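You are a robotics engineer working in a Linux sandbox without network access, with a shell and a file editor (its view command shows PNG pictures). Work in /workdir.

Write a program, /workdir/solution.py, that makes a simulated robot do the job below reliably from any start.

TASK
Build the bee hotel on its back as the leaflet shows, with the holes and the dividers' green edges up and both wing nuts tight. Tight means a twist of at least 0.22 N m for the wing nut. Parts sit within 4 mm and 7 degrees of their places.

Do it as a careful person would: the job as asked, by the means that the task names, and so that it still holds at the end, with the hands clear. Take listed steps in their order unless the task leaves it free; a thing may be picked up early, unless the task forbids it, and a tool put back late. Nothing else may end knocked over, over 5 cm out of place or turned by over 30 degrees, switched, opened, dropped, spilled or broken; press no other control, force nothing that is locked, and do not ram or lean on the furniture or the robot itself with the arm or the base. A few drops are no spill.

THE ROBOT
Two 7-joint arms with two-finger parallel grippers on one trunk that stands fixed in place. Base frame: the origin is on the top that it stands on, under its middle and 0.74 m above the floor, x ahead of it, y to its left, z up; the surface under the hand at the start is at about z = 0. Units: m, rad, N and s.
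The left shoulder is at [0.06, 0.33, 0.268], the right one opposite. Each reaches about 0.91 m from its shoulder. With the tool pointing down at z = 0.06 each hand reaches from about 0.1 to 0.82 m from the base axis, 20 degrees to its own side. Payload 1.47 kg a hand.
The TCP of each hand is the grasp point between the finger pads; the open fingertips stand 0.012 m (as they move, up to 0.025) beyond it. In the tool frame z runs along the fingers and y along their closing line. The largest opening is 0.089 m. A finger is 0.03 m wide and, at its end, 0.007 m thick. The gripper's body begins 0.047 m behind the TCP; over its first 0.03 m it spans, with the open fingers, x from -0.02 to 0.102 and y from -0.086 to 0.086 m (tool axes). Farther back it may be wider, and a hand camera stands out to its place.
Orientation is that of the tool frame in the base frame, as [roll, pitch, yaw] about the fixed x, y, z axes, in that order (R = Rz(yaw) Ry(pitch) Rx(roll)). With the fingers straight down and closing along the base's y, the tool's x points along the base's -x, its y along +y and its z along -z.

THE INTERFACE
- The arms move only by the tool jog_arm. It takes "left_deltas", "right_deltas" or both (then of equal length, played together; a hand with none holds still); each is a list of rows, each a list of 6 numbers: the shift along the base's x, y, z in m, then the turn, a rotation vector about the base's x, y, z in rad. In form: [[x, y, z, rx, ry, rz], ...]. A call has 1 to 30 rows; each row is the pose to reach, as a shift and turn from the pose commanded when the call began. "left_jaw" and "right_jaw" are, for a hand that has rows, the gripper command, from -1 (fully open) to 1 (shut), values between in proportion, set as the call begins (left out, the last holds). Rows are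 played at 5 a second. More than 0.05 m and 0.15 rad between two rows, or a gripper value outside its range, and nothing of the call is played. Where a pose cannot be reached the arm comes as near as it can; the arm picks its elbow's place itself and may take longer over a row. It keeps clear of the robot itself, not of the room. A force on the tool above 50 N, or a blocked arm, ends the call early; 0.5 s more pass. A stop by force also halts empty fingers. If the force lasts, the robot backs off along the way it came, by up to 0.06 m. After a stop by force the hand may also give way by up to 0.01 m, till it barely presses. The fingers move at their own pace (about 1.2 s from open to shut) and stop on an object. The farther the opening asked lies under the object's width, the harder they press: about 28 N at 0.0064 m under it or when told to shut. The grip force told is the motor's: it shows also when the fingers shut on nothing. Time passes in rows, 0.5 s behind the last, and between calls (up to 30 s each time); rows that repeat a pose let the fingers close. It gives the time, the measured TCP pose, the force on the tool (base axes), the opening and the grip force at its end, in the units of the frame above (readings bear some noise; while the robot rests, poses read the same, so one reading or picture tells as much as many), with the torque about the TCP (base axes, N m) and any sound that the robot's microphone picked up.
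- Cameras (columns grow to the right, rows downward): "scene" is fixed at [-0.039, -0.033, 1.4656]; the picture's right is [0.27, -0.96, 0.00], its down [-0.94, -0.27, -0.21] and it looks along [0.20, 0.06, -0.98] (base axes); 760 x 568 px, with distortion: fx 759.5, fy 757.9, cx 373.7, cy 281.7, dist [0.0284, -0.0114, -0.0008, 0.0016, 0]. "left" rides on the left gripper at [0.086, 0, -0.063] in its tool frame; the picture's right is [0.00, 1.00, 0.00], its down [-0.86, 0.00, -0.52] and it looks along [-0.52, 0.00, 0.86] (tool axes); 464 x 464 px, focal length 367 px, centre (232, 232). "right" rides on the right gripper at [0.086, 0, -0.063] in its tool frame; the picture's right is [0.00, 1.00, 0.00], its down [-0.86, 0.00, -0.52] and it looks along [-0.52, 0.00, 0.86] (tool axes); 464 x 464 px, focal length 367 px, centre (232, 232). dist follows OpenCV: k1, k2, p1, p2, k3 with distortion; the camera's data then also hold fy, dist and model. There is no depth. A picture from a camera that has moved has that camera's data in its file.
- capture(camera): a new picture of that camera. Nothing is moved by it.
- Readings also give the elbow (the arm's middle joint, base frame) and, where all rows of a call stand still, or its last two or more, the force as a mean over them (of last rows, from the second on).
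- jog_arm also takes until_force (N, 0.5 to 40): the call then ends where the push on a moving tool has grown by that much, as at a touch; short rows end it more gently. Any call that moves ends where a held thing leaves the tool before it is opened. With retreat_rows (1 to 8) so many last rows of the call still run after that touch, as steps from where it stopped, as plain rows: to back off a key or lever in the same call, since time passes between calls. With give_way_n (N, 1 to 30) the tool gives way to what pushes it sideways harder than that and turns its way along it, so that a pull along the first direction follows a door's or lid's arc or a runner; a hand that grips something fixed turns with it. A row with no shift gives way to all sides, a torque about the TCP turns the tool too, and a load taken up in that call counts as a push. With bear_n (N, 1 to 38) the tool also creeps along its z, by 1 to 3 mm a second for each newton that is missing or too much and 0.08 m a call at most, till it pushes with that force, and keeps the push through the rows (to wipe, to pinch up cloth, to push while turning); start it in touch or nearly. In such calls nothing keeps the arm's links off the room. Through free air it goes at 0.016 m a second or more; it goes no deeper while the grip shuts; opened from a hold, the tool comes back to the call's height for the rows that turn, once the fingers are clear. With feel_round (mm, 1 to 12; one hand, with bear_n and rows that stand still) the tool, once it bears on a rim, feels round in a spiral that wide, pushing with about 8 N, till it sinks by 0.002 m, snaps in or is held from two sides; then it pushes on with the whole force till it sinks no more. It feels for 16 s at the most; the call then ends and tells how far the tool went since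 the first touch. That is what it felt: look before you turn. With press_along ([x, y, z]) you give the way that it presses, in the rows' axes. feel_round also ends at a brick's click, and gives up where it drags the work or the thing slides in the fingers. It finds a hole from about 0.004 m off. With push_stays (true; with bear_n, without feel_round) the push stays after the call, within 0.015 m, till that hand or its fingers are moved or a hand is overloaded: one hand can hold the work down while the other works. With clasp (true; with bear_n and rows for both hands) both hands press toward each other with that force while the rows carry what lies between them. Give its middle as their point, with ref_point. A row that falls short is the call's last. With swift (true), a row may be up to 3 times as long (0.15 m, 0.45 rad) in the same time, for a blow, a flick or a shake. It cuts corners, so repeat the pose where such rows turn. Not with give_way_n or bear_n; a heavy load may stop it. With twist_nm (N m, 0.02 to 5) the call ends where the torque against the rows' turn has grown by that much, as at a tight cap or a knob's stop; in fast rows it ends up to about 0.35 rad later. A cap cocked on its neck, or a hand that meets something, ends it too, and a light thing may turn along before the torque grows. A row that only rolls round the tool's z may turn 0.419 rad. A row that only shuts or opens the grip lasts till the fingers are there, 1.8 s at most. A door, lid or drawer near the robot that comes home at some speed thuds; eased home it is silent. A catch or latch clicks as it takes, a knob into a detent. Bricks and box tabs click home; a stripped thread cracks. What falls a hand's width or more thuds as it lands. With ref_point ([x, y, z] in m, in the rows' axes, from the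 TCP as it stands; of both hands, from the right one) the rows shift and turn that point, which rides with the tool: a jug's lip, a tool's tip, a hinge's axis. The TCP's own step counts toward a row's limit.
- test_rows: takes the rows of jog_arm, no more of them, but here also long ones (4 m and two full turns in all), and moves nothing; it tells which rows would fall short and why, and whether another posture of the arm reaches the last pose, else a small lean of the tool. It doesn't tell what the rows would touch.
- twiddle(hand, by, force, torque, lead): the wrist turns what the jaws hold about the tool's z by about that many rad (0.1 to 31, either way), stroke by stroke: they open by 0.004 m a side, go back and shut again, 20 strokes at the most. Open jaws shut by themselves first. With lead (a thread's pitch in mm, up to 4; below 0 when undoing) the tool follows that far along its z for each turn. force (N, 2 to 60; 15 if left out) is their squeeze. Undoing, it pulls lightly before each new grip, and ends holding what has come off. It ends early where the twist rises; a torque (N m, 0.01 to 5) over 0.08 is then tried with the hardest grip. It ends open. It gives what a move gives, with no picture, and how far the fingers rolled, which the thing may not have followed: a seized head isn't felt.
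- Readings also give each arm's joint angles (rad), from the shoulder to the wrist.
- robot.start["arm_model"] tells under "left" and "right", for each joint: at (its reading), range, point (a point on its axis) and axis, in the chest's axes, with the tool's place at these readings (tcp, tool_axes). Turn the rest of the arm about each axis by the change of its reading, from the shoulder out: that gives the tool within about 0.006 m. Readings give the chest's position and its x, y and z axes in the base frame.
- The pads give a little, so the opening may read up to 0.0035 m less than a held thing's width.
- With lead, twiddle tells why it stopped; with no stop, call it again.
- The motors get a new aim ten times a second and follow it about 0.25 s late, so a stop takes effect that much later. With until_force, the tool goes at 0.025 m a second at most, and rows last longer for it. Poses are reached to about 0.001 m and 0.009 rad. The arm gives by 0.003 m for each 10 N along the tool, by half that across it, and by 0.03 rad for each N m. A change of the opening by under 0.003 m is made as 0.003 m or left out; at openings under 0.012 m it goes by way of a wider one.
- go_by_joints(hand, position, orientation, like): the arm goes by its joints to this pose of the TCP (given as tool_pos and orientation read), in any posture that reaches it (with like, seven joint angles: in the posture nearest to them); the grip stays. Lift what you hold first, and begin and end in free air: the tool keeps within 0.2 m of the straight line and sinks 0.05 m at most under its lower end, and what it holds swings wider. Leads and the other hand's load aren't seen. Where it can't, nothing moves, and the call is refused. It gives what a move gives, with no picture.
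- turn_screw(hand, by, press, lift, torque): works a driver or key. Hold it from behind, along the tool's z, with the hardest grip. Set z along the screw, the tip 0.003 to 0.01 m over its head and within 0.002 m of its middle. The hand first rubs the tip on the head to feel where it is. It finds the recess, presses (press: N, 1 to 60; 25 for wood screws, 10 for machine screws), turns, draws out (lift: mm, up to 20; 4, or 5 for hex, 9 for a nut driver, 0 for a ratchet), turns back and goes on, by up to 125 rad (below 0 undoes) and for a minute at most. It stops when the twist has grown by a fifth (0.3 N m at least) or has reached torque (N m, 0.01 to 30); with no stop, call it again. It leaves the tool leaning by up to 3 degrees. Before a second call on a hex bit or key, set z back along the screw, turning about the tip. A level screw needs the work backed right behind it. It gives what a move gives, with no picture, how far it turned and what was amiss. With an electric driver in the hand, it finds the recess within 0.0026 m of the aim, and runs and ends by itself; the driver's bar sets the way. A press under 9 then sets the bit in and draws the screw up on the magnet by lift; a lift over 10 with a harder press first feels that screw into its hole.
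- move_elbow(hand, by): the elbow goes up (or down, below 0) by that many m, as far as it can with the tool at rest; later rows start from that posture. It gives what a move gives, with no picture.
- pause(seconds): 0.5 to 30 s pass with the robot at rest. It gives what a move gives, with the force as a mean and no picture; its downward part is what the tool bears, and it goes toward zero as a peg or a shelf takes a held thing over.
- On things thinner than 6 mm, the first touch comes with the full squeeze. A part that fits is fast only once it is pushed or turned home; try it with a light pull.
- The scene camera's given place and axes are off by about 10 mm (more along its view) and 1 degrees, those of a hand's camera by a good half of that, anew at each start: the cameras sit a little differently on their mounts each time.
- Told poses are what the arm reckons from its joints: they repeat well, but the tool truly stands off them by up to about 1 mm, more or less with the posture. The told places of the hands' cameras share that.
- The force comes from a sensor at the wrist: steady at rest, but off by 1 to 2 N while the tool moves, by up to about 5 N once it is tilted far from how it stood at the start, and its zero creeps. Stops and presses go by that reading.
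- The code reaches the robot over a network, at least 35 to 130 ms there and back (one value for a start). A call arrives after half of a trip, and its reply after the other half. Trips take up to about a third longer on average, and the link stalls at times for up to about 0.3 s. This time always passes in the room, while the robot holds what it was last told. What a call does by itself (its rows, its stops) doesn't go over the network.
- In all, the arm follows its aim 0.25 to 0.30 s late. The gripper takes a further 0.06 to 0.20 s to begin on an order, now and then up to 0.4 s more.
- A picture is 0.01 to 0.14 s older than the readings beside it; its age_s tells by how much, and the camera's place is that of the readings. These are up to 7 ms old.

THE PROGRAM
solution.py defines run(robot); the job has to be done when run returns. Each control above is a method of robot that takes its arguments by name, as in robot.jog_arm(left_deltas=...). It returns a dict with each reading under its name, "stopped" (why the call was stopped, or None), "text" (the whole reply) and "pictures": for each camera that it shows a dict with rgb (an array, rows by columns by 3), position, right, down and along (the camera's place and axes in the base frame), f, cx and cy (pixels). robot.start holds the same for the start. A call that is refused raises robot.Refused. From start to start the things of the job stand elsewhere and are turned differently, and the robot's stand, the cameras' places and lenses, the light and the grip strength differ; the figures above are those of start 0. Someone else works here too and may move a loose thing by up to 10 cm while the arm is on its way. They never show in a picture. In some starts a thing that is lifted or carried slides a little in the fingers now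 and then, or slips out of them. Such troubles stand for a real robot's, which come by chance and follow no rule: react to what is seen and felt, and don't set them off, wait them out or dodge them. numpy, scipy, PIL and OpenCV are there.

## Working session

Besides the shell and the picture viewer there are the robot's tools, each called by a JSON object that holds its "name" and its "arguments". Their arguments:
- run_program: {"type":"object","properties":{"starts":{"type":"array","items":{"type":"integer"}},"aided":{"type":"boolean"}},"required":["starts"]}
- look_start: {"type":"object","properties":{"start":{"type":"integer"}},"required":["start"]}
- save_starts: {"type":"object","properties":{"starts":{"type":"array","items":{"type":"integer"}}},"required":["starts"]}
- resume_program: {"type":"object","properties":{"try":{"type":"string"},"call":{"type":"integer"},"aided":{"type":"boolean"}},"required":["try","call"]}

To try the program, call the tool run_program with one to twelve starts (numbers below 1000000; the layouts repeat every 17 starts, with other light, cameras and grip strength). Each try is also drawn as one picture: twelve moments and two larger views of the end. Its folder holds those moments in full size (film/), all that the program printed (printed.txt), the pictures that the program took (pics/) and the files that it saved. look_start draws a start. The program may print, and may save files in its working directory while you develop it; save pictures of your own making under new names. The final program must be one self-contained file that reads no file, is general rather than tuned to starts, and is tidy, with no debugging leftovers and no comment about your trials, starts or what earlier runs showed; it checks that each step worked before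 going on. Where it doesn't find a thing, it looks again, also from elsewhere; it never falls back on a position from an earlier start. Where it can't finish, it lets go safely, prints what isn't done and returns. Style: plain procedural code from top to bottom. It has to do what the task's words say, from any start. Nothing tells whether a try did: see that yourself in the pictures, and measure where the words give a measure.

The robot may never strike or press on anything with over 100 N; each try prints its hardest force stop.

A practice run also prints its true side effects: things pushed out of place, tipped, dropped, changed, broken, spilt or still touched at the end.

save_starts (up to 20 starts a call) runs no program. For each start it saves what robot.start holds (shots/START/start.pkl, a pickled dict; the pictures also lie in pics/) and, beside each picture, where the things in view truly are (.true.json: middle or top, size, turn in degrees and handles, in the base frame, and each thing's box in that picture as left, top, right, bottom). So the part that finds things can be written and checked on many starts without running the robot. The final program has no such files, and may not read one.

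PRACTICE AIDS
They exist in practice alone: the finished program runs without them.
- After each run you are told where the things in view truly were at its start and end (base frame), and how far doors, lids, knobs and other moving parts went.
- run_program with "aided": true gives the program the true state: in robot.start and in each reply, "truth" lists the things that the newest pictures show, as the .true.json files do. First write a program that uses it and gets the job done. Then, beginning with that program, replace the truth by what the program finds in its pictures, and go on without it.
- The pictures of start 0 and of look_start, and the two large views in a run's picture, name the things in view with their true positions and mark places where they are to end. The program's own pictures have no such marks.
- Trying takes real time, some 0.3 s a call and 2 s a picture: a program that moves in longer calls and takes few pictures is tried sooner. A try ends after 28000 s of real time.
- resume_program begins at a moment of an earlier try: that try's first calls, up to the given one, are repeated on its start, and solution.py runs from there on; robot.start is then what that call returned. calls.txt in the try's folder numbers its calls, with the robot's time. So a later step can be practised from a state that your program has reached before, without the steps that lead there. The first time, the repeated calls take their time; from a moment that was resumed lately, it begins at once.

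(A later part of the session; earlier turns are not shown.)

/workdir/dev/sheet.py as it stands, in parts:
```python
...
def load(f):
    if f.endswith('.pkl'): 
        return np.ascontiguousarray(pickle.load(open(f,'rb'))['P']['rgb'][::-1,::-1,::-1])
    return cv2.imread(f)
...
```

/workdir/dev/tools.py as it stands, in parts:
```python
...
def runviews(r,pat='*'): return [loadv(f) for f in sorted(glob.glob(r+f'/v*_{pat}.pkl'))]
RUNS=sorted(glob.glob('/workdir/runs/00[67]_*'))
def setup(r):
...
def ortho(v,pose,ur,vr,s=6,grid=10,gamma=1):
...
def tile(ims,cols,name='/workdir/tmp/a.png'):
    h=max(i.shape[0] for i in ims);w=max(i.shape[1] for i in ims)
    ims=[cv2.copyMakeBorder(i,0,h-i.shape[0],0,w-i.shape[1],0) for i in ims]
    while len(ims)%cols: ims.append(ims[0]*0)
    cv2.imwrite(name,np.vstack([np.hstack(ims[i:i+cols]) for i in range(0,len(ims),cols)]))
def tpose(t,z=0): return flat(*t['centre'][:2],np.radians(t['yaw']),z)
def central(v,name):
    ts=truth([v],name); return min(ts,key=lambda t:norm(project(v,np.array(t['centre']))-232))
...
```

```bash
cd /workdir; cat dev/build.py dev/collect.py dev/tools.py dev/sheet.py; cat shots/0/pics/*scene*.true.json | head -c 3500
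```

```text
import sys,glob,re
final='--final' in sys.argv
parts=[a for a in sys.argv[1:] if not a.startswith('--')]
src=''.join(open(f).read() for f in sorted(glob.glob('/workdir/src/*.py')))
for p in parts: src+='\n\n'+open(p).read()
if final:
    src=''.join(l for l in src.splitlines(True) if '#DEV' not in l)
    src=src.replace('.Refused as e:','.Refused:')
    src=re.sub(r'\n{4,}','\n\n\n',src).rstrip()+'\n'
out='/workdir/dev/lib.py' if '--lib' in sys.argv else '/workdir/solution.py'
open(out,'w').write(src); compile(src,out,'exec')
def snap(hand,tag):
    r=call('capture',camera=hand); P=r['pictures'][hand]
    pickle.dump(dict(P=P,truth=r.get('truth'),tool=measured(hand),width=opening(hand),hand=hand,joints=state['reading'][hand+'_joint angles']),open('v%03d_%s.pkl'%(state['calls'],tag),'wb'))
    for t in r.get('truth') or []:
        if not any(k['name']==t['name'] and norm(np.subtract(k['centre'],t['centre']))<0.02 for k in state['T']): state['T'].append(t)
def go(hand,pose):
    path=swing(hand,state['aim'][hand],pose,present_roll(hand))
    if in_reach(hand,path):
        return not play(hand,path+[pose])
    return False
def eye(t,dist,heading,tilt):
    T=tool_pose((0,0,0),heading,tilt); return shifted(T,np.array(t)-apply(T,CAMERA_PLACE+CAMERA_ALONG*dist))
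def run(robot):
    state.update(robot=robot,reading=robot.start,T=list(robot.start['truth']))
    state['aim']={h:measured(h) for h in HANDS}
    park={h:tool_pose((0.25,0.70*SIDE[h],0.33),1.1*SIDE[h]) for h in HANDS}
    for h in sorted(HANDS,key=lambda h:-abs(measured(h)[1,3])):
        log(h,by_joints(h,park[h]),state['reading'][h+'_joint angles'])
    for h in HANDS:
        s=SIDE[h]
        for x,y,hd,t in [(0.36,0.42,0.2,0.15),(0.46,0.36,0.0,0.45),(0.45,0.08,-0.2,0.45),(0.34,0.12,-0.3,0.1)]:
            ok=go(h,tool_pose((x,y*s,0.38),hd*s,t)); log(h,'survey',ok,state['reading'][h+'_joint angles'])
            snap(h,h+'_survey')
        c=[t for t in state['T'] if t['name']=='hotel case'][0]; a=np.radians(c['yaw'])
        C=np.array(c['centre'])+[0.015*np.sin(a),-0.015*np.cos(a),0.02]
        az=azimuth(h,C)
        for d,hd,t in [(0.27,-2.0,0),(0.26,-0.7,0.5),(0.27,0,0),(0.38,0.7,0.1),(0.27,2.0,0)]:
            ok=go(h,eye(C,d,az+hd,t)); log(h,'calib',ok,state['reading'][h+'_joint angles'])
            snap(h,h+'_calib')
        for t in list(state['T']):
            if t['name'] in('hotel case','leaflet','long divider') or (t['name'] in ('short divider','mesh guard'))!=(h=='left'): continue
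            C=np.array(t['centre']);C[2]*=2
            hd=azimuth(h,C)+np.random.uniform(-1.5,1.5)
            T=eye(C,{'mesh guard':0.28,'wing nut':0.24}.get(t['name'],0.2),hd,0)
            ok=go(h,T); log(h,t['name'],radius(h,T[:3,3]),ok,state['reading'][h+'_joint angles'])
            if ok: snap(h,h+'_'+t['name'].split()[-1])
        move(h,at_height(state['aim'][h],0.3))
        log('park',go(h,park[h]) or by_joints(h,park[h]))
# parametrised shapes for fitting the dimensions
from lib import *
import glob,pickle
def loadv(f):
    d=pickle.load(open(f,'rb')); v=make_view(d['P'],d['hand'],d['tool'],d['width']); v['truth']=d.get('truth'); v['file']=f; v['rgb']=d['P']['rgb']; return v
def truth(views,name):
    out=[]
    for v in views:
        for t in v['truth'] or []:
            if t['name']==name and not any(norm(np.subtract(k['centre'],t['centre']))<0.02 for k in out): out.append(t)
    return out
def case_truth(views):
    t=truth(views,'hotel case')[0]
    return flat(*t['centre'][:2],np.radians(t['yaw']))@rigid((0,-0.031,0))
def fixed_shape(fn,d,d0,spacing=3.0):
    solids,lines=fn(d); l0=np.array(fn(d0)[1],float); P=[];T=[]
    for (a,b),(a0,b0) in zip(np.array(lines,float),l0):
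        n=max(1,int(norm(b0-a0)/spacing)); P.append(a+np.outer((np.arange(n)+.5)/n,b-a)); T.append(np.tile((b-a)/norm(b-a),(n,1)))
    return dict(solids=solids,points=np.vstack(P)*MM,tangents=np.vstack(T))
def draw(view,items,sc=2,blockers=()):
    im=cv2.resize(np.ascontiguousarray(view['rgb'][:,:,::-1]),None,fx=sc,fy=sc,interpolation=cv2.INTER_CUBIC)
    for shape,pose in items:
        pts=apply(pose,shape['points']); k=in_sight(view,pts,placed(shape['solids'],pose)+list(blockers))
        for u in project(view,pts[k]): cv2.circle(im,tuple(np.round(((u+.5)*sc-.5)*16).astype(int)),14,(255,0,255),-1,cv2.LINE_AA,4)
    return im

import os
def runviews(r,pat='*'): return [loadv(f) for f in sorted(glob.glob(r+f'/v*_{pat}.pkl'))]
RUNS=sorted(glob.glob('/workdir/runs/00[67]_*'))
def setup(r):
    f=r+'/mount.pk'
    state['mount']={h:CAMERA for h in HANDS}
    if not os.path.exists(f):
        cs={}
        for h in HANDS:
            vs=runviews(r,h+'_calib'); cs[h]=calibrate_camera(vs,case_truth(vs))
        pickle.dump((state['mount'],cs),open(f,'wb'))
    state['mount'],cs=pickle.load(open(f,'rb')); return cs
def ortho(v,pose,ur,vr,s=6,grid=10,gamma=1):
    u=np.arange(ur[0]*s,ur[1]*s)/s; w=np.arange(vr[1]*s,vr[0]*s,-1)/s
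    X=np.stack(np.broadcast_arrays(u[None,:],w[:,None],0.),-1)*MM
    uv=project(v,apply(pose,X)).astype(np.float32)
    im=cv2.remap(np.ascontiguousarray(v['rgb'][:,:,::-1]),uv[...,0],uv[...,1],cv2.INTER_CUBIC)
    ov=im.copy()
    for g in range(int(np.ceil(ur[0]/grid))*grid,ur[1],grid):
        x=int((g-ur[0])*s); cv2.line(ov,(x,0),(x,im.shape[0]),(255,0,255),1)
        for i in (im,ov): cv2.putText(i,str(g),(x+1,12),0,0.4,(0,255,255),1)
    for g in range(int(np.ceil(vr[0]/grid))*grid,vr[1],grid):
        y=int((vr[1]-g)*s); cv2.line(ov,(0,y),(im.shape[1],y),(255,0,255),1)
        for i in (im,ov): cv2.putText(i,str(g),(1,y-1),0,0.4,(0,255,255),1)
    return cv2.addWeighted(im,0.65,ov,0.35,0)
def tile(ims,cols,name='/workdir/tmp/a.png'):
    h=max(i.shape[0] for i in ims);w=max(i.shape[1] for i in ims)
    ims=[cv2.copyMakeBorder(i,0,h-i.shape[0],0,w-i.shape[1],0) for i in ims]
    while len(ims)%cols: ims.append(ims[0]*0)
    cv2.imwrite(name,np.vstack([np.hstack(ims[i:i+cols]) for i in range(0,len(ims),cols)]))
def tpose(t,z=0): return flat(*t['centre'][:2],np.radians(t['yaw']),z)
def central(v,name):
    ts=truth([v],name); return min(ts,key=lambda t:norm(project(v,np.array(t['centre']))-232))
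state['mount']={h:CAMERA for h in HANDS}
import sys,pickle,cv2,numpy as np
def load(f):
    if f.endswith('.pkl'): 
        return np.ascontiguousarray(pickle.load(open(f,'rb'))['P']['rgb'][::-1,::-1,::-1])
    return cv2.imread(f)
out,cols,sc=sys.argv[1],int(sys.argv[2]),float(sys.argv[3])
ims=[cv2.resize(load(f),None,fx=sc,fy=sc,interpolation=cv2.INTER_CUBIC) for f in sys.argv[4:]]
h=max(i.shape[0] for i in ims);w=max(i.shape[1] for i in ims)
ims=[cv2.copyMakeBorder(i,0,h-i.shape[0],0,w-i.shape[1],0) for i in ims]
while len(ims)%cols: ims.append(ims[0]*0)
cv2.imwrite(out,np.vstack([np.hstack(ims[i:i+cols]) for i in range(0,len(ims),cols)]))
{"time_s": 0.0, "things": [{"name": "hotel case", "centre": [0.408, 0.051, 0.053], "size": [0.23, 0.192, 0.105], "yaw": -87.0, "tilt": 0, "foot_top_z": [0.0, 0.105], "box": [331, 169, 455, 264]}, {"name": "long divider", "centre": [0.318, 0.35, 0.039], "size": [0.168, 0.006, 0.066], "yaw": -90.0, "tilt": 0, "foot_top_z": [0.006, 0.072], "box": [245, 203, 278, 222]}, {"name": "short divider", "centre": [0.242, 0.35, 0.039], "size": [0.112, 0.006, 0.066], "yaw": -90.0, "tilt": 0, "foot_top_z": [0.006, 0.072], "box": [231, 241, 253, 253]}, {"name": "short divider", "centre": [0.28, 0.35, 0.039], "size": [0.112, 0.006, 0.066], "yaw": -90.0, "tilt": 0, "foot_top_z": [0.006, 0.072], "box": [247, 222, 259, 236]}, {"name": "drilled block", "centre": [0.203, 0.121, 0.033], "size": [0.047, 0.047, 0.065], "yaw": 138.0, "tilt": 0, "foot_top_z": [0.0, 0.065], "box": [313, 273, 348, 311]}, {"name": "drilled block", "centre": [0.512, -0.115, 0.033], "size": [0.047, 0.047, 0.065], "yaw": -31.0, "tilt": 0, "foot_top_z": [0.0, 0.065], "box": [471, 157, 508, 199]}, {"name": "drilled log", "centre": [0.254, -0.283, 0.033], "size": [0.047, 0.047, 0.065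], "yaw": -4.0, "tilt": 0, "foot_top_z": [0.0, 0.065], "box": [525, 311, 557, 339]}, {"name": "drilled log", "centre": [0.364, -0.208, 0.033], "size": [0.047, 0.047, 0.065], "yaw": -82.0, "tilt": 0, "foot_top_z": [0.0, 0.065], "box": [501, 245, 532, 275]}, {"name": "cane bundle", "centre": [0.272, -0.195, 0.033], "size": [0.047, 0.047, 0.065], "yaw": 85.0, "tilt": 0, "foot_top_z": [0.0, 0.065], "box": [484, 288, 513, 318]}, {"name": "cane bundle", "centre": [0.147, -0.131, 0.033], "size": [0.047, 0.047, 0.065], "yaw": -136.0, "tilt": 0, "foot_top_z": [0.0, 0.065], "box": [435, 342, 463, 370]}, {"name": "mesh guard", "centre": [0.45, 0.432, 0.01], "size": [0.23, 0.13, 0.02], "yaw": 97.0, "tilt": 0, "foot_top_z": [0.0, 0.02], "box": [162, 103, 277, 177]}, {"name": "wing nut", "centre": [0.217, -0.047, 0.008], "size": [0.038, 0.016, 0.021], "yaw": -136.0, "tilt": 90, "foot_top_z": [0.0, 0.016], "box": [407, 303, 422, 321]}, {"name": "wing nut", "centre": [0.312, -0.359, 0.008], "size": [0.038, 0.016, 0.021], "yaw": 93.0, "tilt": 90, "foot_top_z": [0.0, 0.016], "box": [573, 303, 593, 316]}]}
```

View /workdir/start0/pics/000_scene.png

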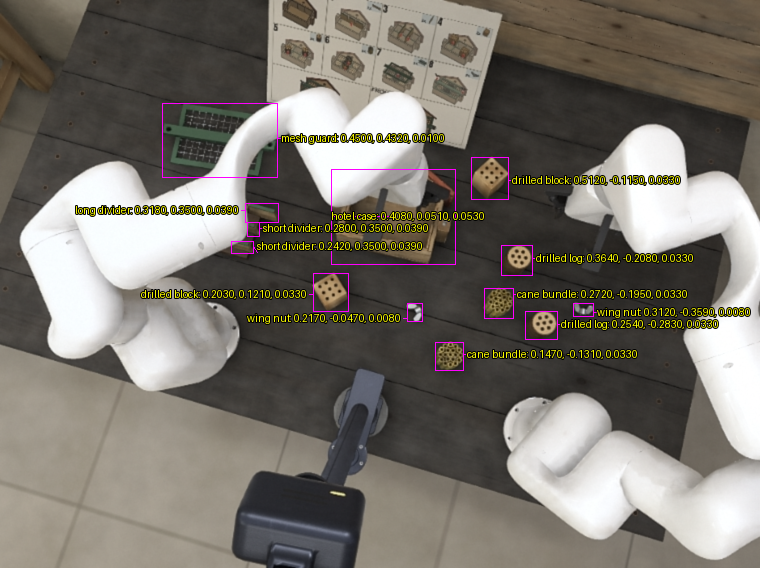

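```bash
cd /workdir; python3 dev/sheet.py tmp/a.png 4 0.8 runs/006_start0/v*survey.pkl; ls runs/006_start0 runs/003_start2; python3 - <<'E'
import json,glob
for s in range(17):
    T={}
    for f in glob.glob(f'shots/{s}/pics/*.true.json'):
        for t in json.load(open(f))['things']:
            T[(t['name'],tuple(t['centre']))]=t
    print(s,' '.join(f"{k[0].split()[-1][:4]}({k[1][0]:.2f},{k[1][1]:.2f},{t['yaw']:.0f})" for k,t in sorted(T.items()) if 'short' not in k[0]))
E
```

```text
runs/003_start2:
calls.txt
cane_bundle.pkl
case0.pkl
case1.pkl
case2.pkl
div0.pkl
div1.pkl
div2.pkl
drilled_block.pkl
drilled_log.pkl
film
film.png
g0.pkl
g1.pkl
leaf.pkl
leaf0.pkl
leaf1.pkl
leaf2.pkl
leaf3.pkl
leaf4.pkl
n0.pkl
n1.pkl
n2.pkl
n3.pkl
pics
printed.txt
solution.py

runs/006_start0:
calls.txt
film
film.png
log.txt
mount.pk
pics
printed.txt
solution.py
v005_left_survey.pkl
v008_left_survey.pkl
v011_left_survey.pkl
v014_left_survey.pkl
v017_left_calib.pkl
v020_left_calib.pkl
v023_left_calib.pkl
v026_left_calib.pkl
v029_left_calib.pkl
v032_left_divider.pkl
v035_left_divider.pkl
v038_left_guard.pkl
v044_right_survey.pkl
v047_right_survey.pkl
v050_right_survey.pkl
v053_right_survey.pkl
v056_right_calib.pkl
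v059_right_calib.pkl
v062_right_calib.pkl
v065_right_calib.pkl
v068_right_calib.pkl
v071_right_block.pkl
v074_right_block.pkl
v077_right_log.pkl
v080_right_log.pkl
v083_right_bundle.pkl
v086_right_bundle.pkl
v089_right_nut.pkl
v092_right_nut.pkl
0 bund(0.15,-0.13,-136) bund(0.27,-0.20,85) bloc(0.20,0.12,138) bloc(0.51,-0.12,-31) log(0.25,-0.28,-4) log(0.36,-0.21,-82) case(0.41,0.05,-87) divi(0.32,0.35,-90) guar(0.45,0.43,97) nut(0.22,-0.05,-136) nut(0.31,-0.36,93)
1 bund(0.37,-0.25,-110) bund(0.41,-0.38,145) bloc(0.17,0.08,130) bloc(0.29,-0.21,20) log(0.17,-0.22,126) log(0.19,-0.38,-101) case(0.35,0.01,-101) leaf(0.59,0.01,-92) divi(0.27,0.30,-90) guar(0.50,0.40,-63) nut(0.08,0.19,-145) nut(0.16,0.02,-158)
2 bund(0.20,-0.21,39) bund(0.39,-0.26,-154) bloc(0.14,-0.43,-59) bloc(0.39,-0.52,-117) log(0.16,-0.05,64) log(0.41,-0.37,-149) case(0.36,-0.08,-92) leaf(0.65,-0.06,-89) divi(0.32,0.15,-90) guar(0.43,0.27,-87) nut(0.27,-0.35,-96) nut(0.27,-0.25,-88)
3 bund(0.27,-0.23,-175) bund(0.54,-0.33,-70) bloc(0.14,-0.20,11) bloc(0.24,0.21,67) log(0.24,0.02,19) log(0.48,-0.18,-131) case(0.40,0.07,-82) leaf(0.66,0.20,-88) divi(0.32,0.35,-90) guar(0.43,0.52,94) nut(0.17,0.11,109) nut(0.38,-0.34,-129)
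4 bund(0.39,-0.37,-137) bund(0.50,-0.28,142) bloc(0.23,-0.11,54) bloc(0.46,-0.07,-140) log(0.17,-0.29,-24) log(0.41,-0.20,75) case(0.39,0.11,158) leaf(0.65,0.05,-90) divi(0.32,0.35,-90) guar(0.50,0.40,-98) nut(0.16,0.04,-101) nut(0.26,-0.27,48)
5 bund(0.44,-0.19,48) bund(0.47,-0.03,85) bloc(0.12,-0.10,147) bloc(0.32,-0.06,-163) log(0.32,-0.27,-174) log(0.49,0.11,173) case(0.28,0.13,-171) leaf(0.67,0.11,-92) divi(0.32,0.35,-90) guar(0.56,0.47,-148) nut(0.23,-0.36,43) nut(0.41,-0.30,-80)
6 bund(0.23,-0.27,-102) bund(0.34,-0.13,39) bloc(0.37,-0.22,164) bloc(0.43,-0.06,151) log(0.25,-0.15,151) log(0.41,-0.35,68) case(0.22,0.06,-13) leaf(0.66,0.13,-91) divi(0.32,0.35,-90) guar(0.57,0.47,-158) nut(0.13,-0.12,-38) nut(0.51,-0.23,-119)
7 bund(0.43,-0.14,0) bund(0.50,0.08,102) bloc(0.32,-0.37,-144) bloc(0.41,-0.21,118) log(0.58,-0.31,98) case(0.24,0.04,115) leaf(0.66,0.01,-93) divi(0.32,0.30,-90) guar(0.44,0.35,-88) nut(0.28,-0.28,167) nut(0.47,-0.04,151)
8 bund(0.19,-0.16,-120) bund(0.26,-0.17,-80) bloc(0.16,0.12,-77) bloc(0.35,-0.30,173) log(0.37,-0.13,3) log(0.41,-0.05,105) case(0.33,0.15,-72) leaf(0.59,0.08,-85) divi(0.27,0.40,-90) guar(0.51,0.52,-163) nut(0.09,0.10,135) nut(0.11,0.18,88)
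9 bund(0.19,-0.05,-102) bund(0.56,-0.38,120) bloc(0.22,0.08,139) bloc(0.32,-0.27,-126) log(0.10,-0.05,161) log(0.27,-0.38,72) case(0.42,0.01,-93) leaf(0.66,-0.12,-94) divi(0.32,0.25,-90) guar(0.55,0.30,-135) nut(0.35,-0.18,179) nut(0.46,-0.15,-176)
10 bund(0.33,-0.30,-131) bund(0.34,-0.18,66) bloc(0.21,-0.34,-161) bloc(0.61,-0.26,-175) log(0.15,-0.13,-148) log(0.55,-0.24,86) case(0.39,0.02,-87) leaf(0.64,0.05,-90) divi(0.32,0.25,-90) guar(0.45,0.31,-93) nut(0.20,0.09,71) nut(0.25,-0.14,123)
11 bund(0.41,-0.28,-152) bund(0.57,-0.24,-175) bloc(0.21,-0.02,38) bloc(0.37,-0.13,102) log(0.15,-0.11,17) log(0.32,-0.21,64) case(0.38,0.12,-89) leaf(0.65,0.16,-89) divi(0.32,0.35,-90) guar(0.45,0.41,-93) nut(0.19,0.17,-36) nut(0.39,-0.03,159)
12 bund(0.33,-0.30,50) bund(0.49,-0.27,76) bloc(0.21,0.20,104) bloc(0.28,-0.19,-144) log(0.22,-0.04,-96) log(0.46,-0.11,-63) case(0.41,0.11,-77) leaf(0.66,0.10,-93) divi(0.32,0.35,-90) guar(0.42,0.42,-84) nut(0.13,-0.04,-19) nut(0.17,-0.22,-123)
13 bund(0.26,-0.38,-38) bund(0.33,-0.13,174) bloc(0.41,-0.16,-99) bloc(0.49,-0.14,160) log(0.12,-0.16,-58) log(0.35,-0.31,121) case(0.35,0.06,-89) leaf(0.65,0.00,-85) divi(0.32,0.30,-90) guar(0.57,0.41,33) nut(0.16,-0.02,41) nut(0.43,-0.26,44)
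14 bund(0.20,-0.23,99) bund(0.51,-0.47,70) bloc(0.32,-0.29,-153) log(0.27,-0.43,175) log(0.49,-0.37,44) case(0.38,-0.10,75) leaf(0.66,-0.08,-94) divi(0.32,0.20,-90) guar(0.43,0.22,-82) nut(0.34,-0.38,132) nut(0.38,-0.48,-58)
15 bund(0.31,-0.28,9) bund(0.41,-0.30,-172) bloc(0.23,-0.35,57) bloc(0.34,-0.15,-79) log(0.14,-0.16,180) log(0.42,-0.11,90) case(0.31,0.04,-176) leaf(0.61,0.14,-92) divi(0.27,0.30,-90) guar(0.40,0.32,95) nut(0.11,0.09,160) nut(0.26,-0.18,-51)
16 bund(0.39,-0.24,49) bund(0.39,-0.39,171) bloc(0.17,-0.26,50) bloc(0.44,-0.01,-56) log(0.47,-0.18,104) log(0.49,-0.31,91) case(0.23,-0.04,-58) leaf(0.66,-0.04,-90) divi(0.32,0.25,-90) guar(0.56,0.29,2) nut(0.29,-0.30,64) nut(0.46,-0.07,-19)
```

View /workdir/tmp/a.png

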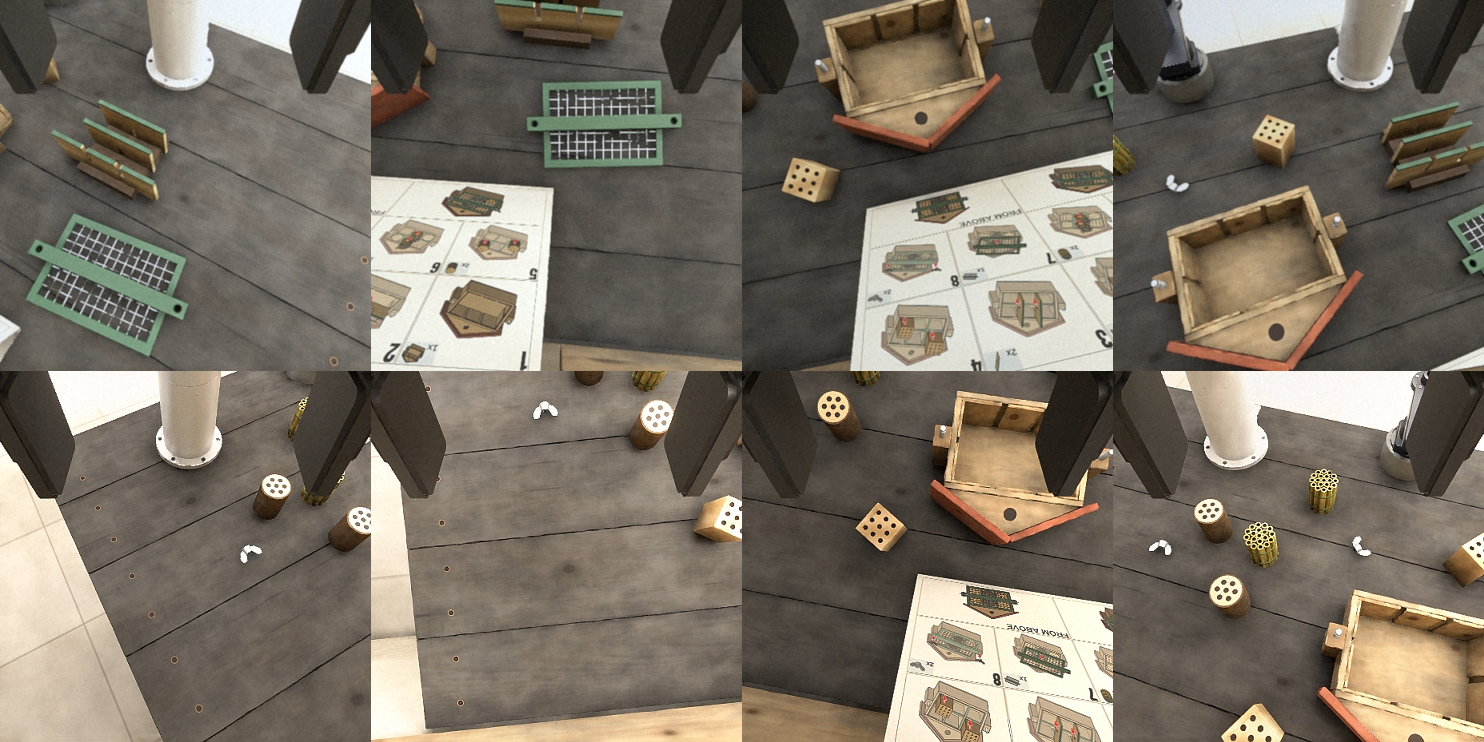

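```bash
cd /workdir; python3 dev/sheet.py tmp/a.png 6 0.55 $(for s in 1 2 3 4 5 6 7 8; do ls runs/007_start$s/v*survey.pkl | sed -n '1p;4p;8p'; done); python3 dev/sheet.py tmp/b.png 5 0.42 $(for s in 0 1 2 3 4 5 6 7 8 9 10 11 12 13 14 15 16; do ls shots/$s/pics/*scene.png; done)
```

```text
(no output)
```

View /workdir/tmp/a.png

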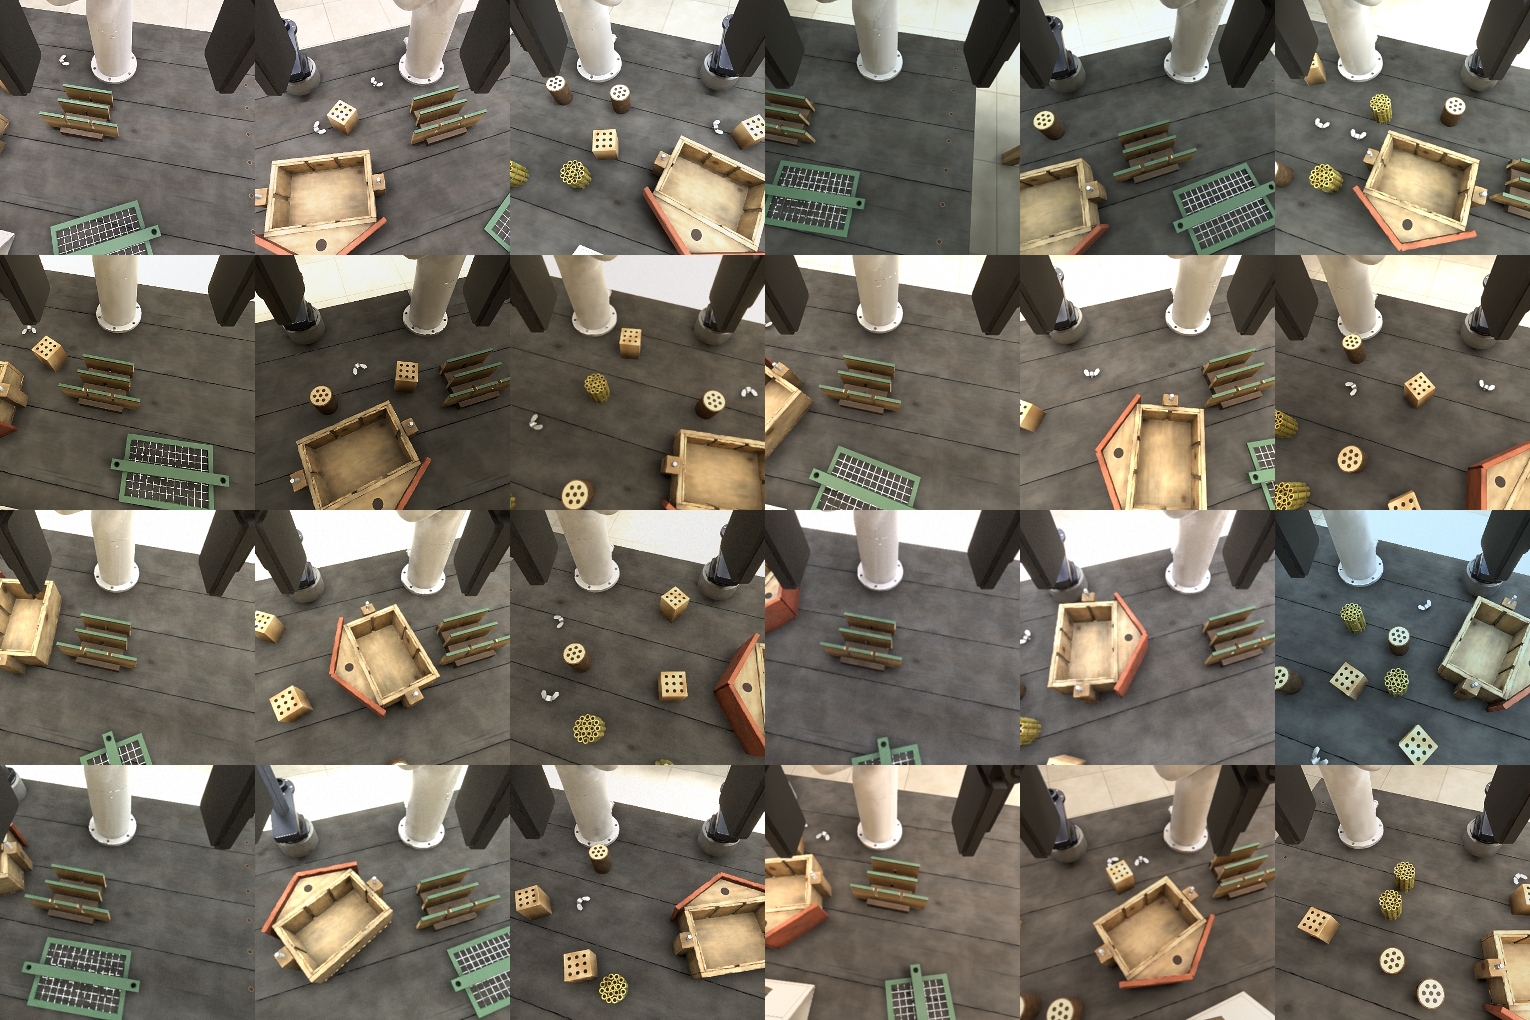

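View /workdir/tmp/b.png

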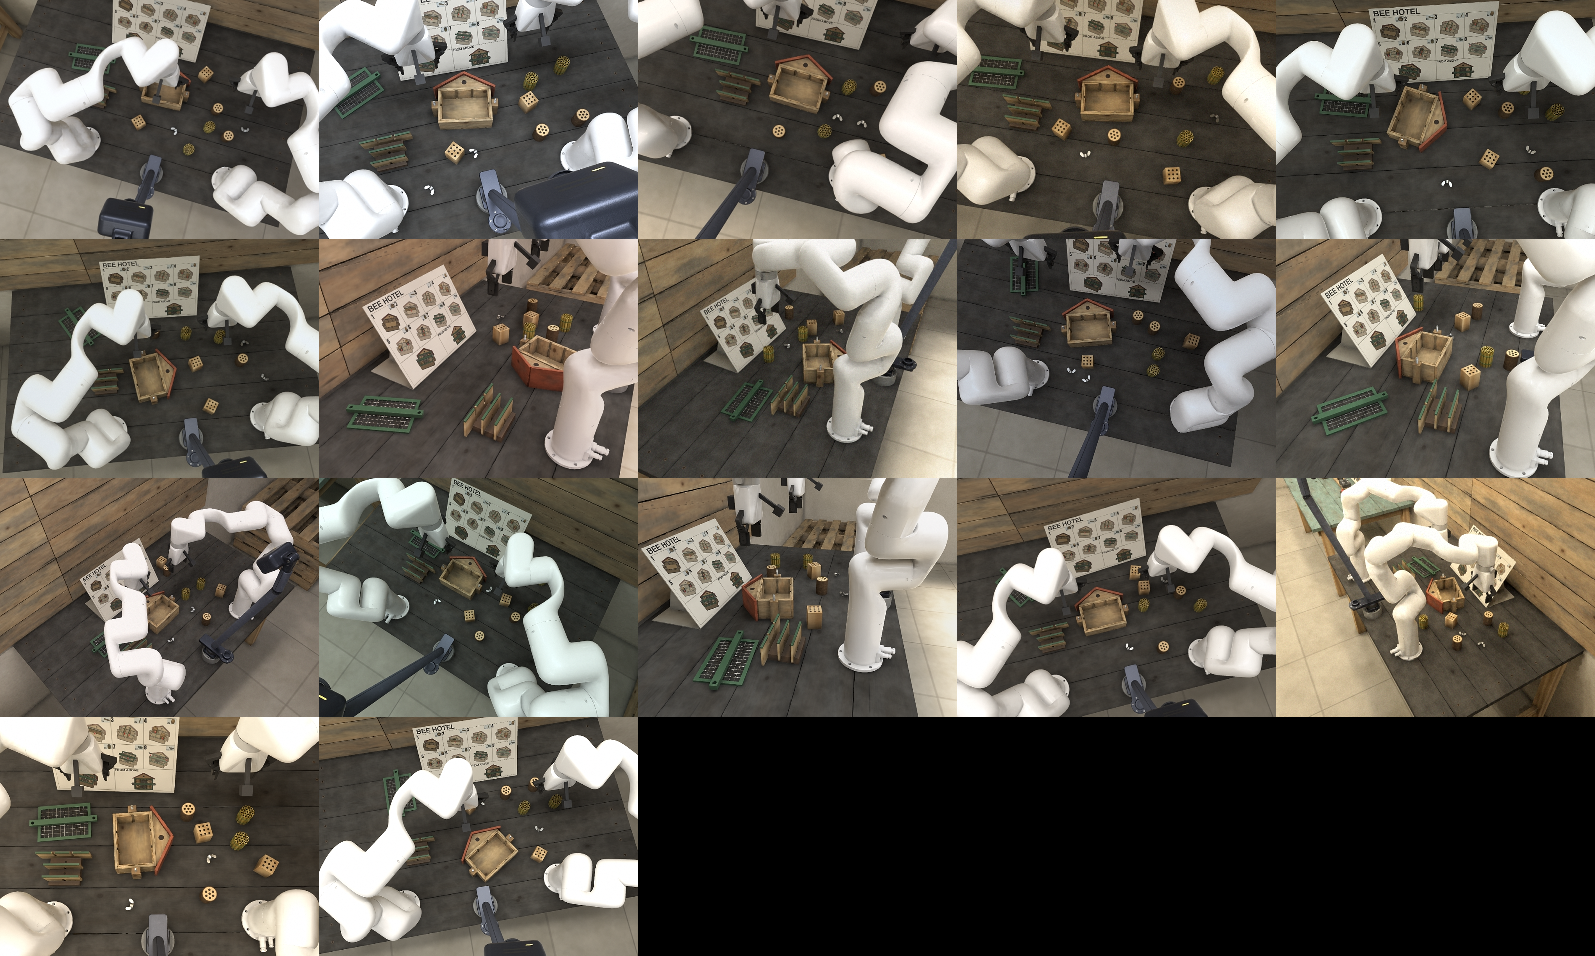

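```bash
cd /workdir; cat > tmp/o.py <<'E'
import sys; sys.path.insert(0,'/workdir/dev')
from tools import *
ims=[]
for r in RUNS[:6]:
    setup(r)
    for v in runviews(r,'nut')[:2]:
        t=central(v,'wing nut'); ims.append(ortho(v,tpose(t,0.008),(-25,25),(-20,20),s=7,grid=5))
tile(ims,4)
ims=[]
for r in RUNS[:2]:
    setup(r)
    v=runviews(r,'guard')[0]; t=central(v,'mesh guard'); ims.append(cv2.resize(v['rgb'][::-1,::-1,::-1],None,fx=1.6,fy=1.6))
    v=runviews(r,'divider')[0]; ims.append(cv2.resize(v['rgb'][::-1,::-1,::-1],None,fx=1.6,fy=1.6))
tile(ims,2,'/workdir/tmp/b.png')
E
python3 dev/build.py --lib; python3 tmp/o.py
```

```text
(no output)
```

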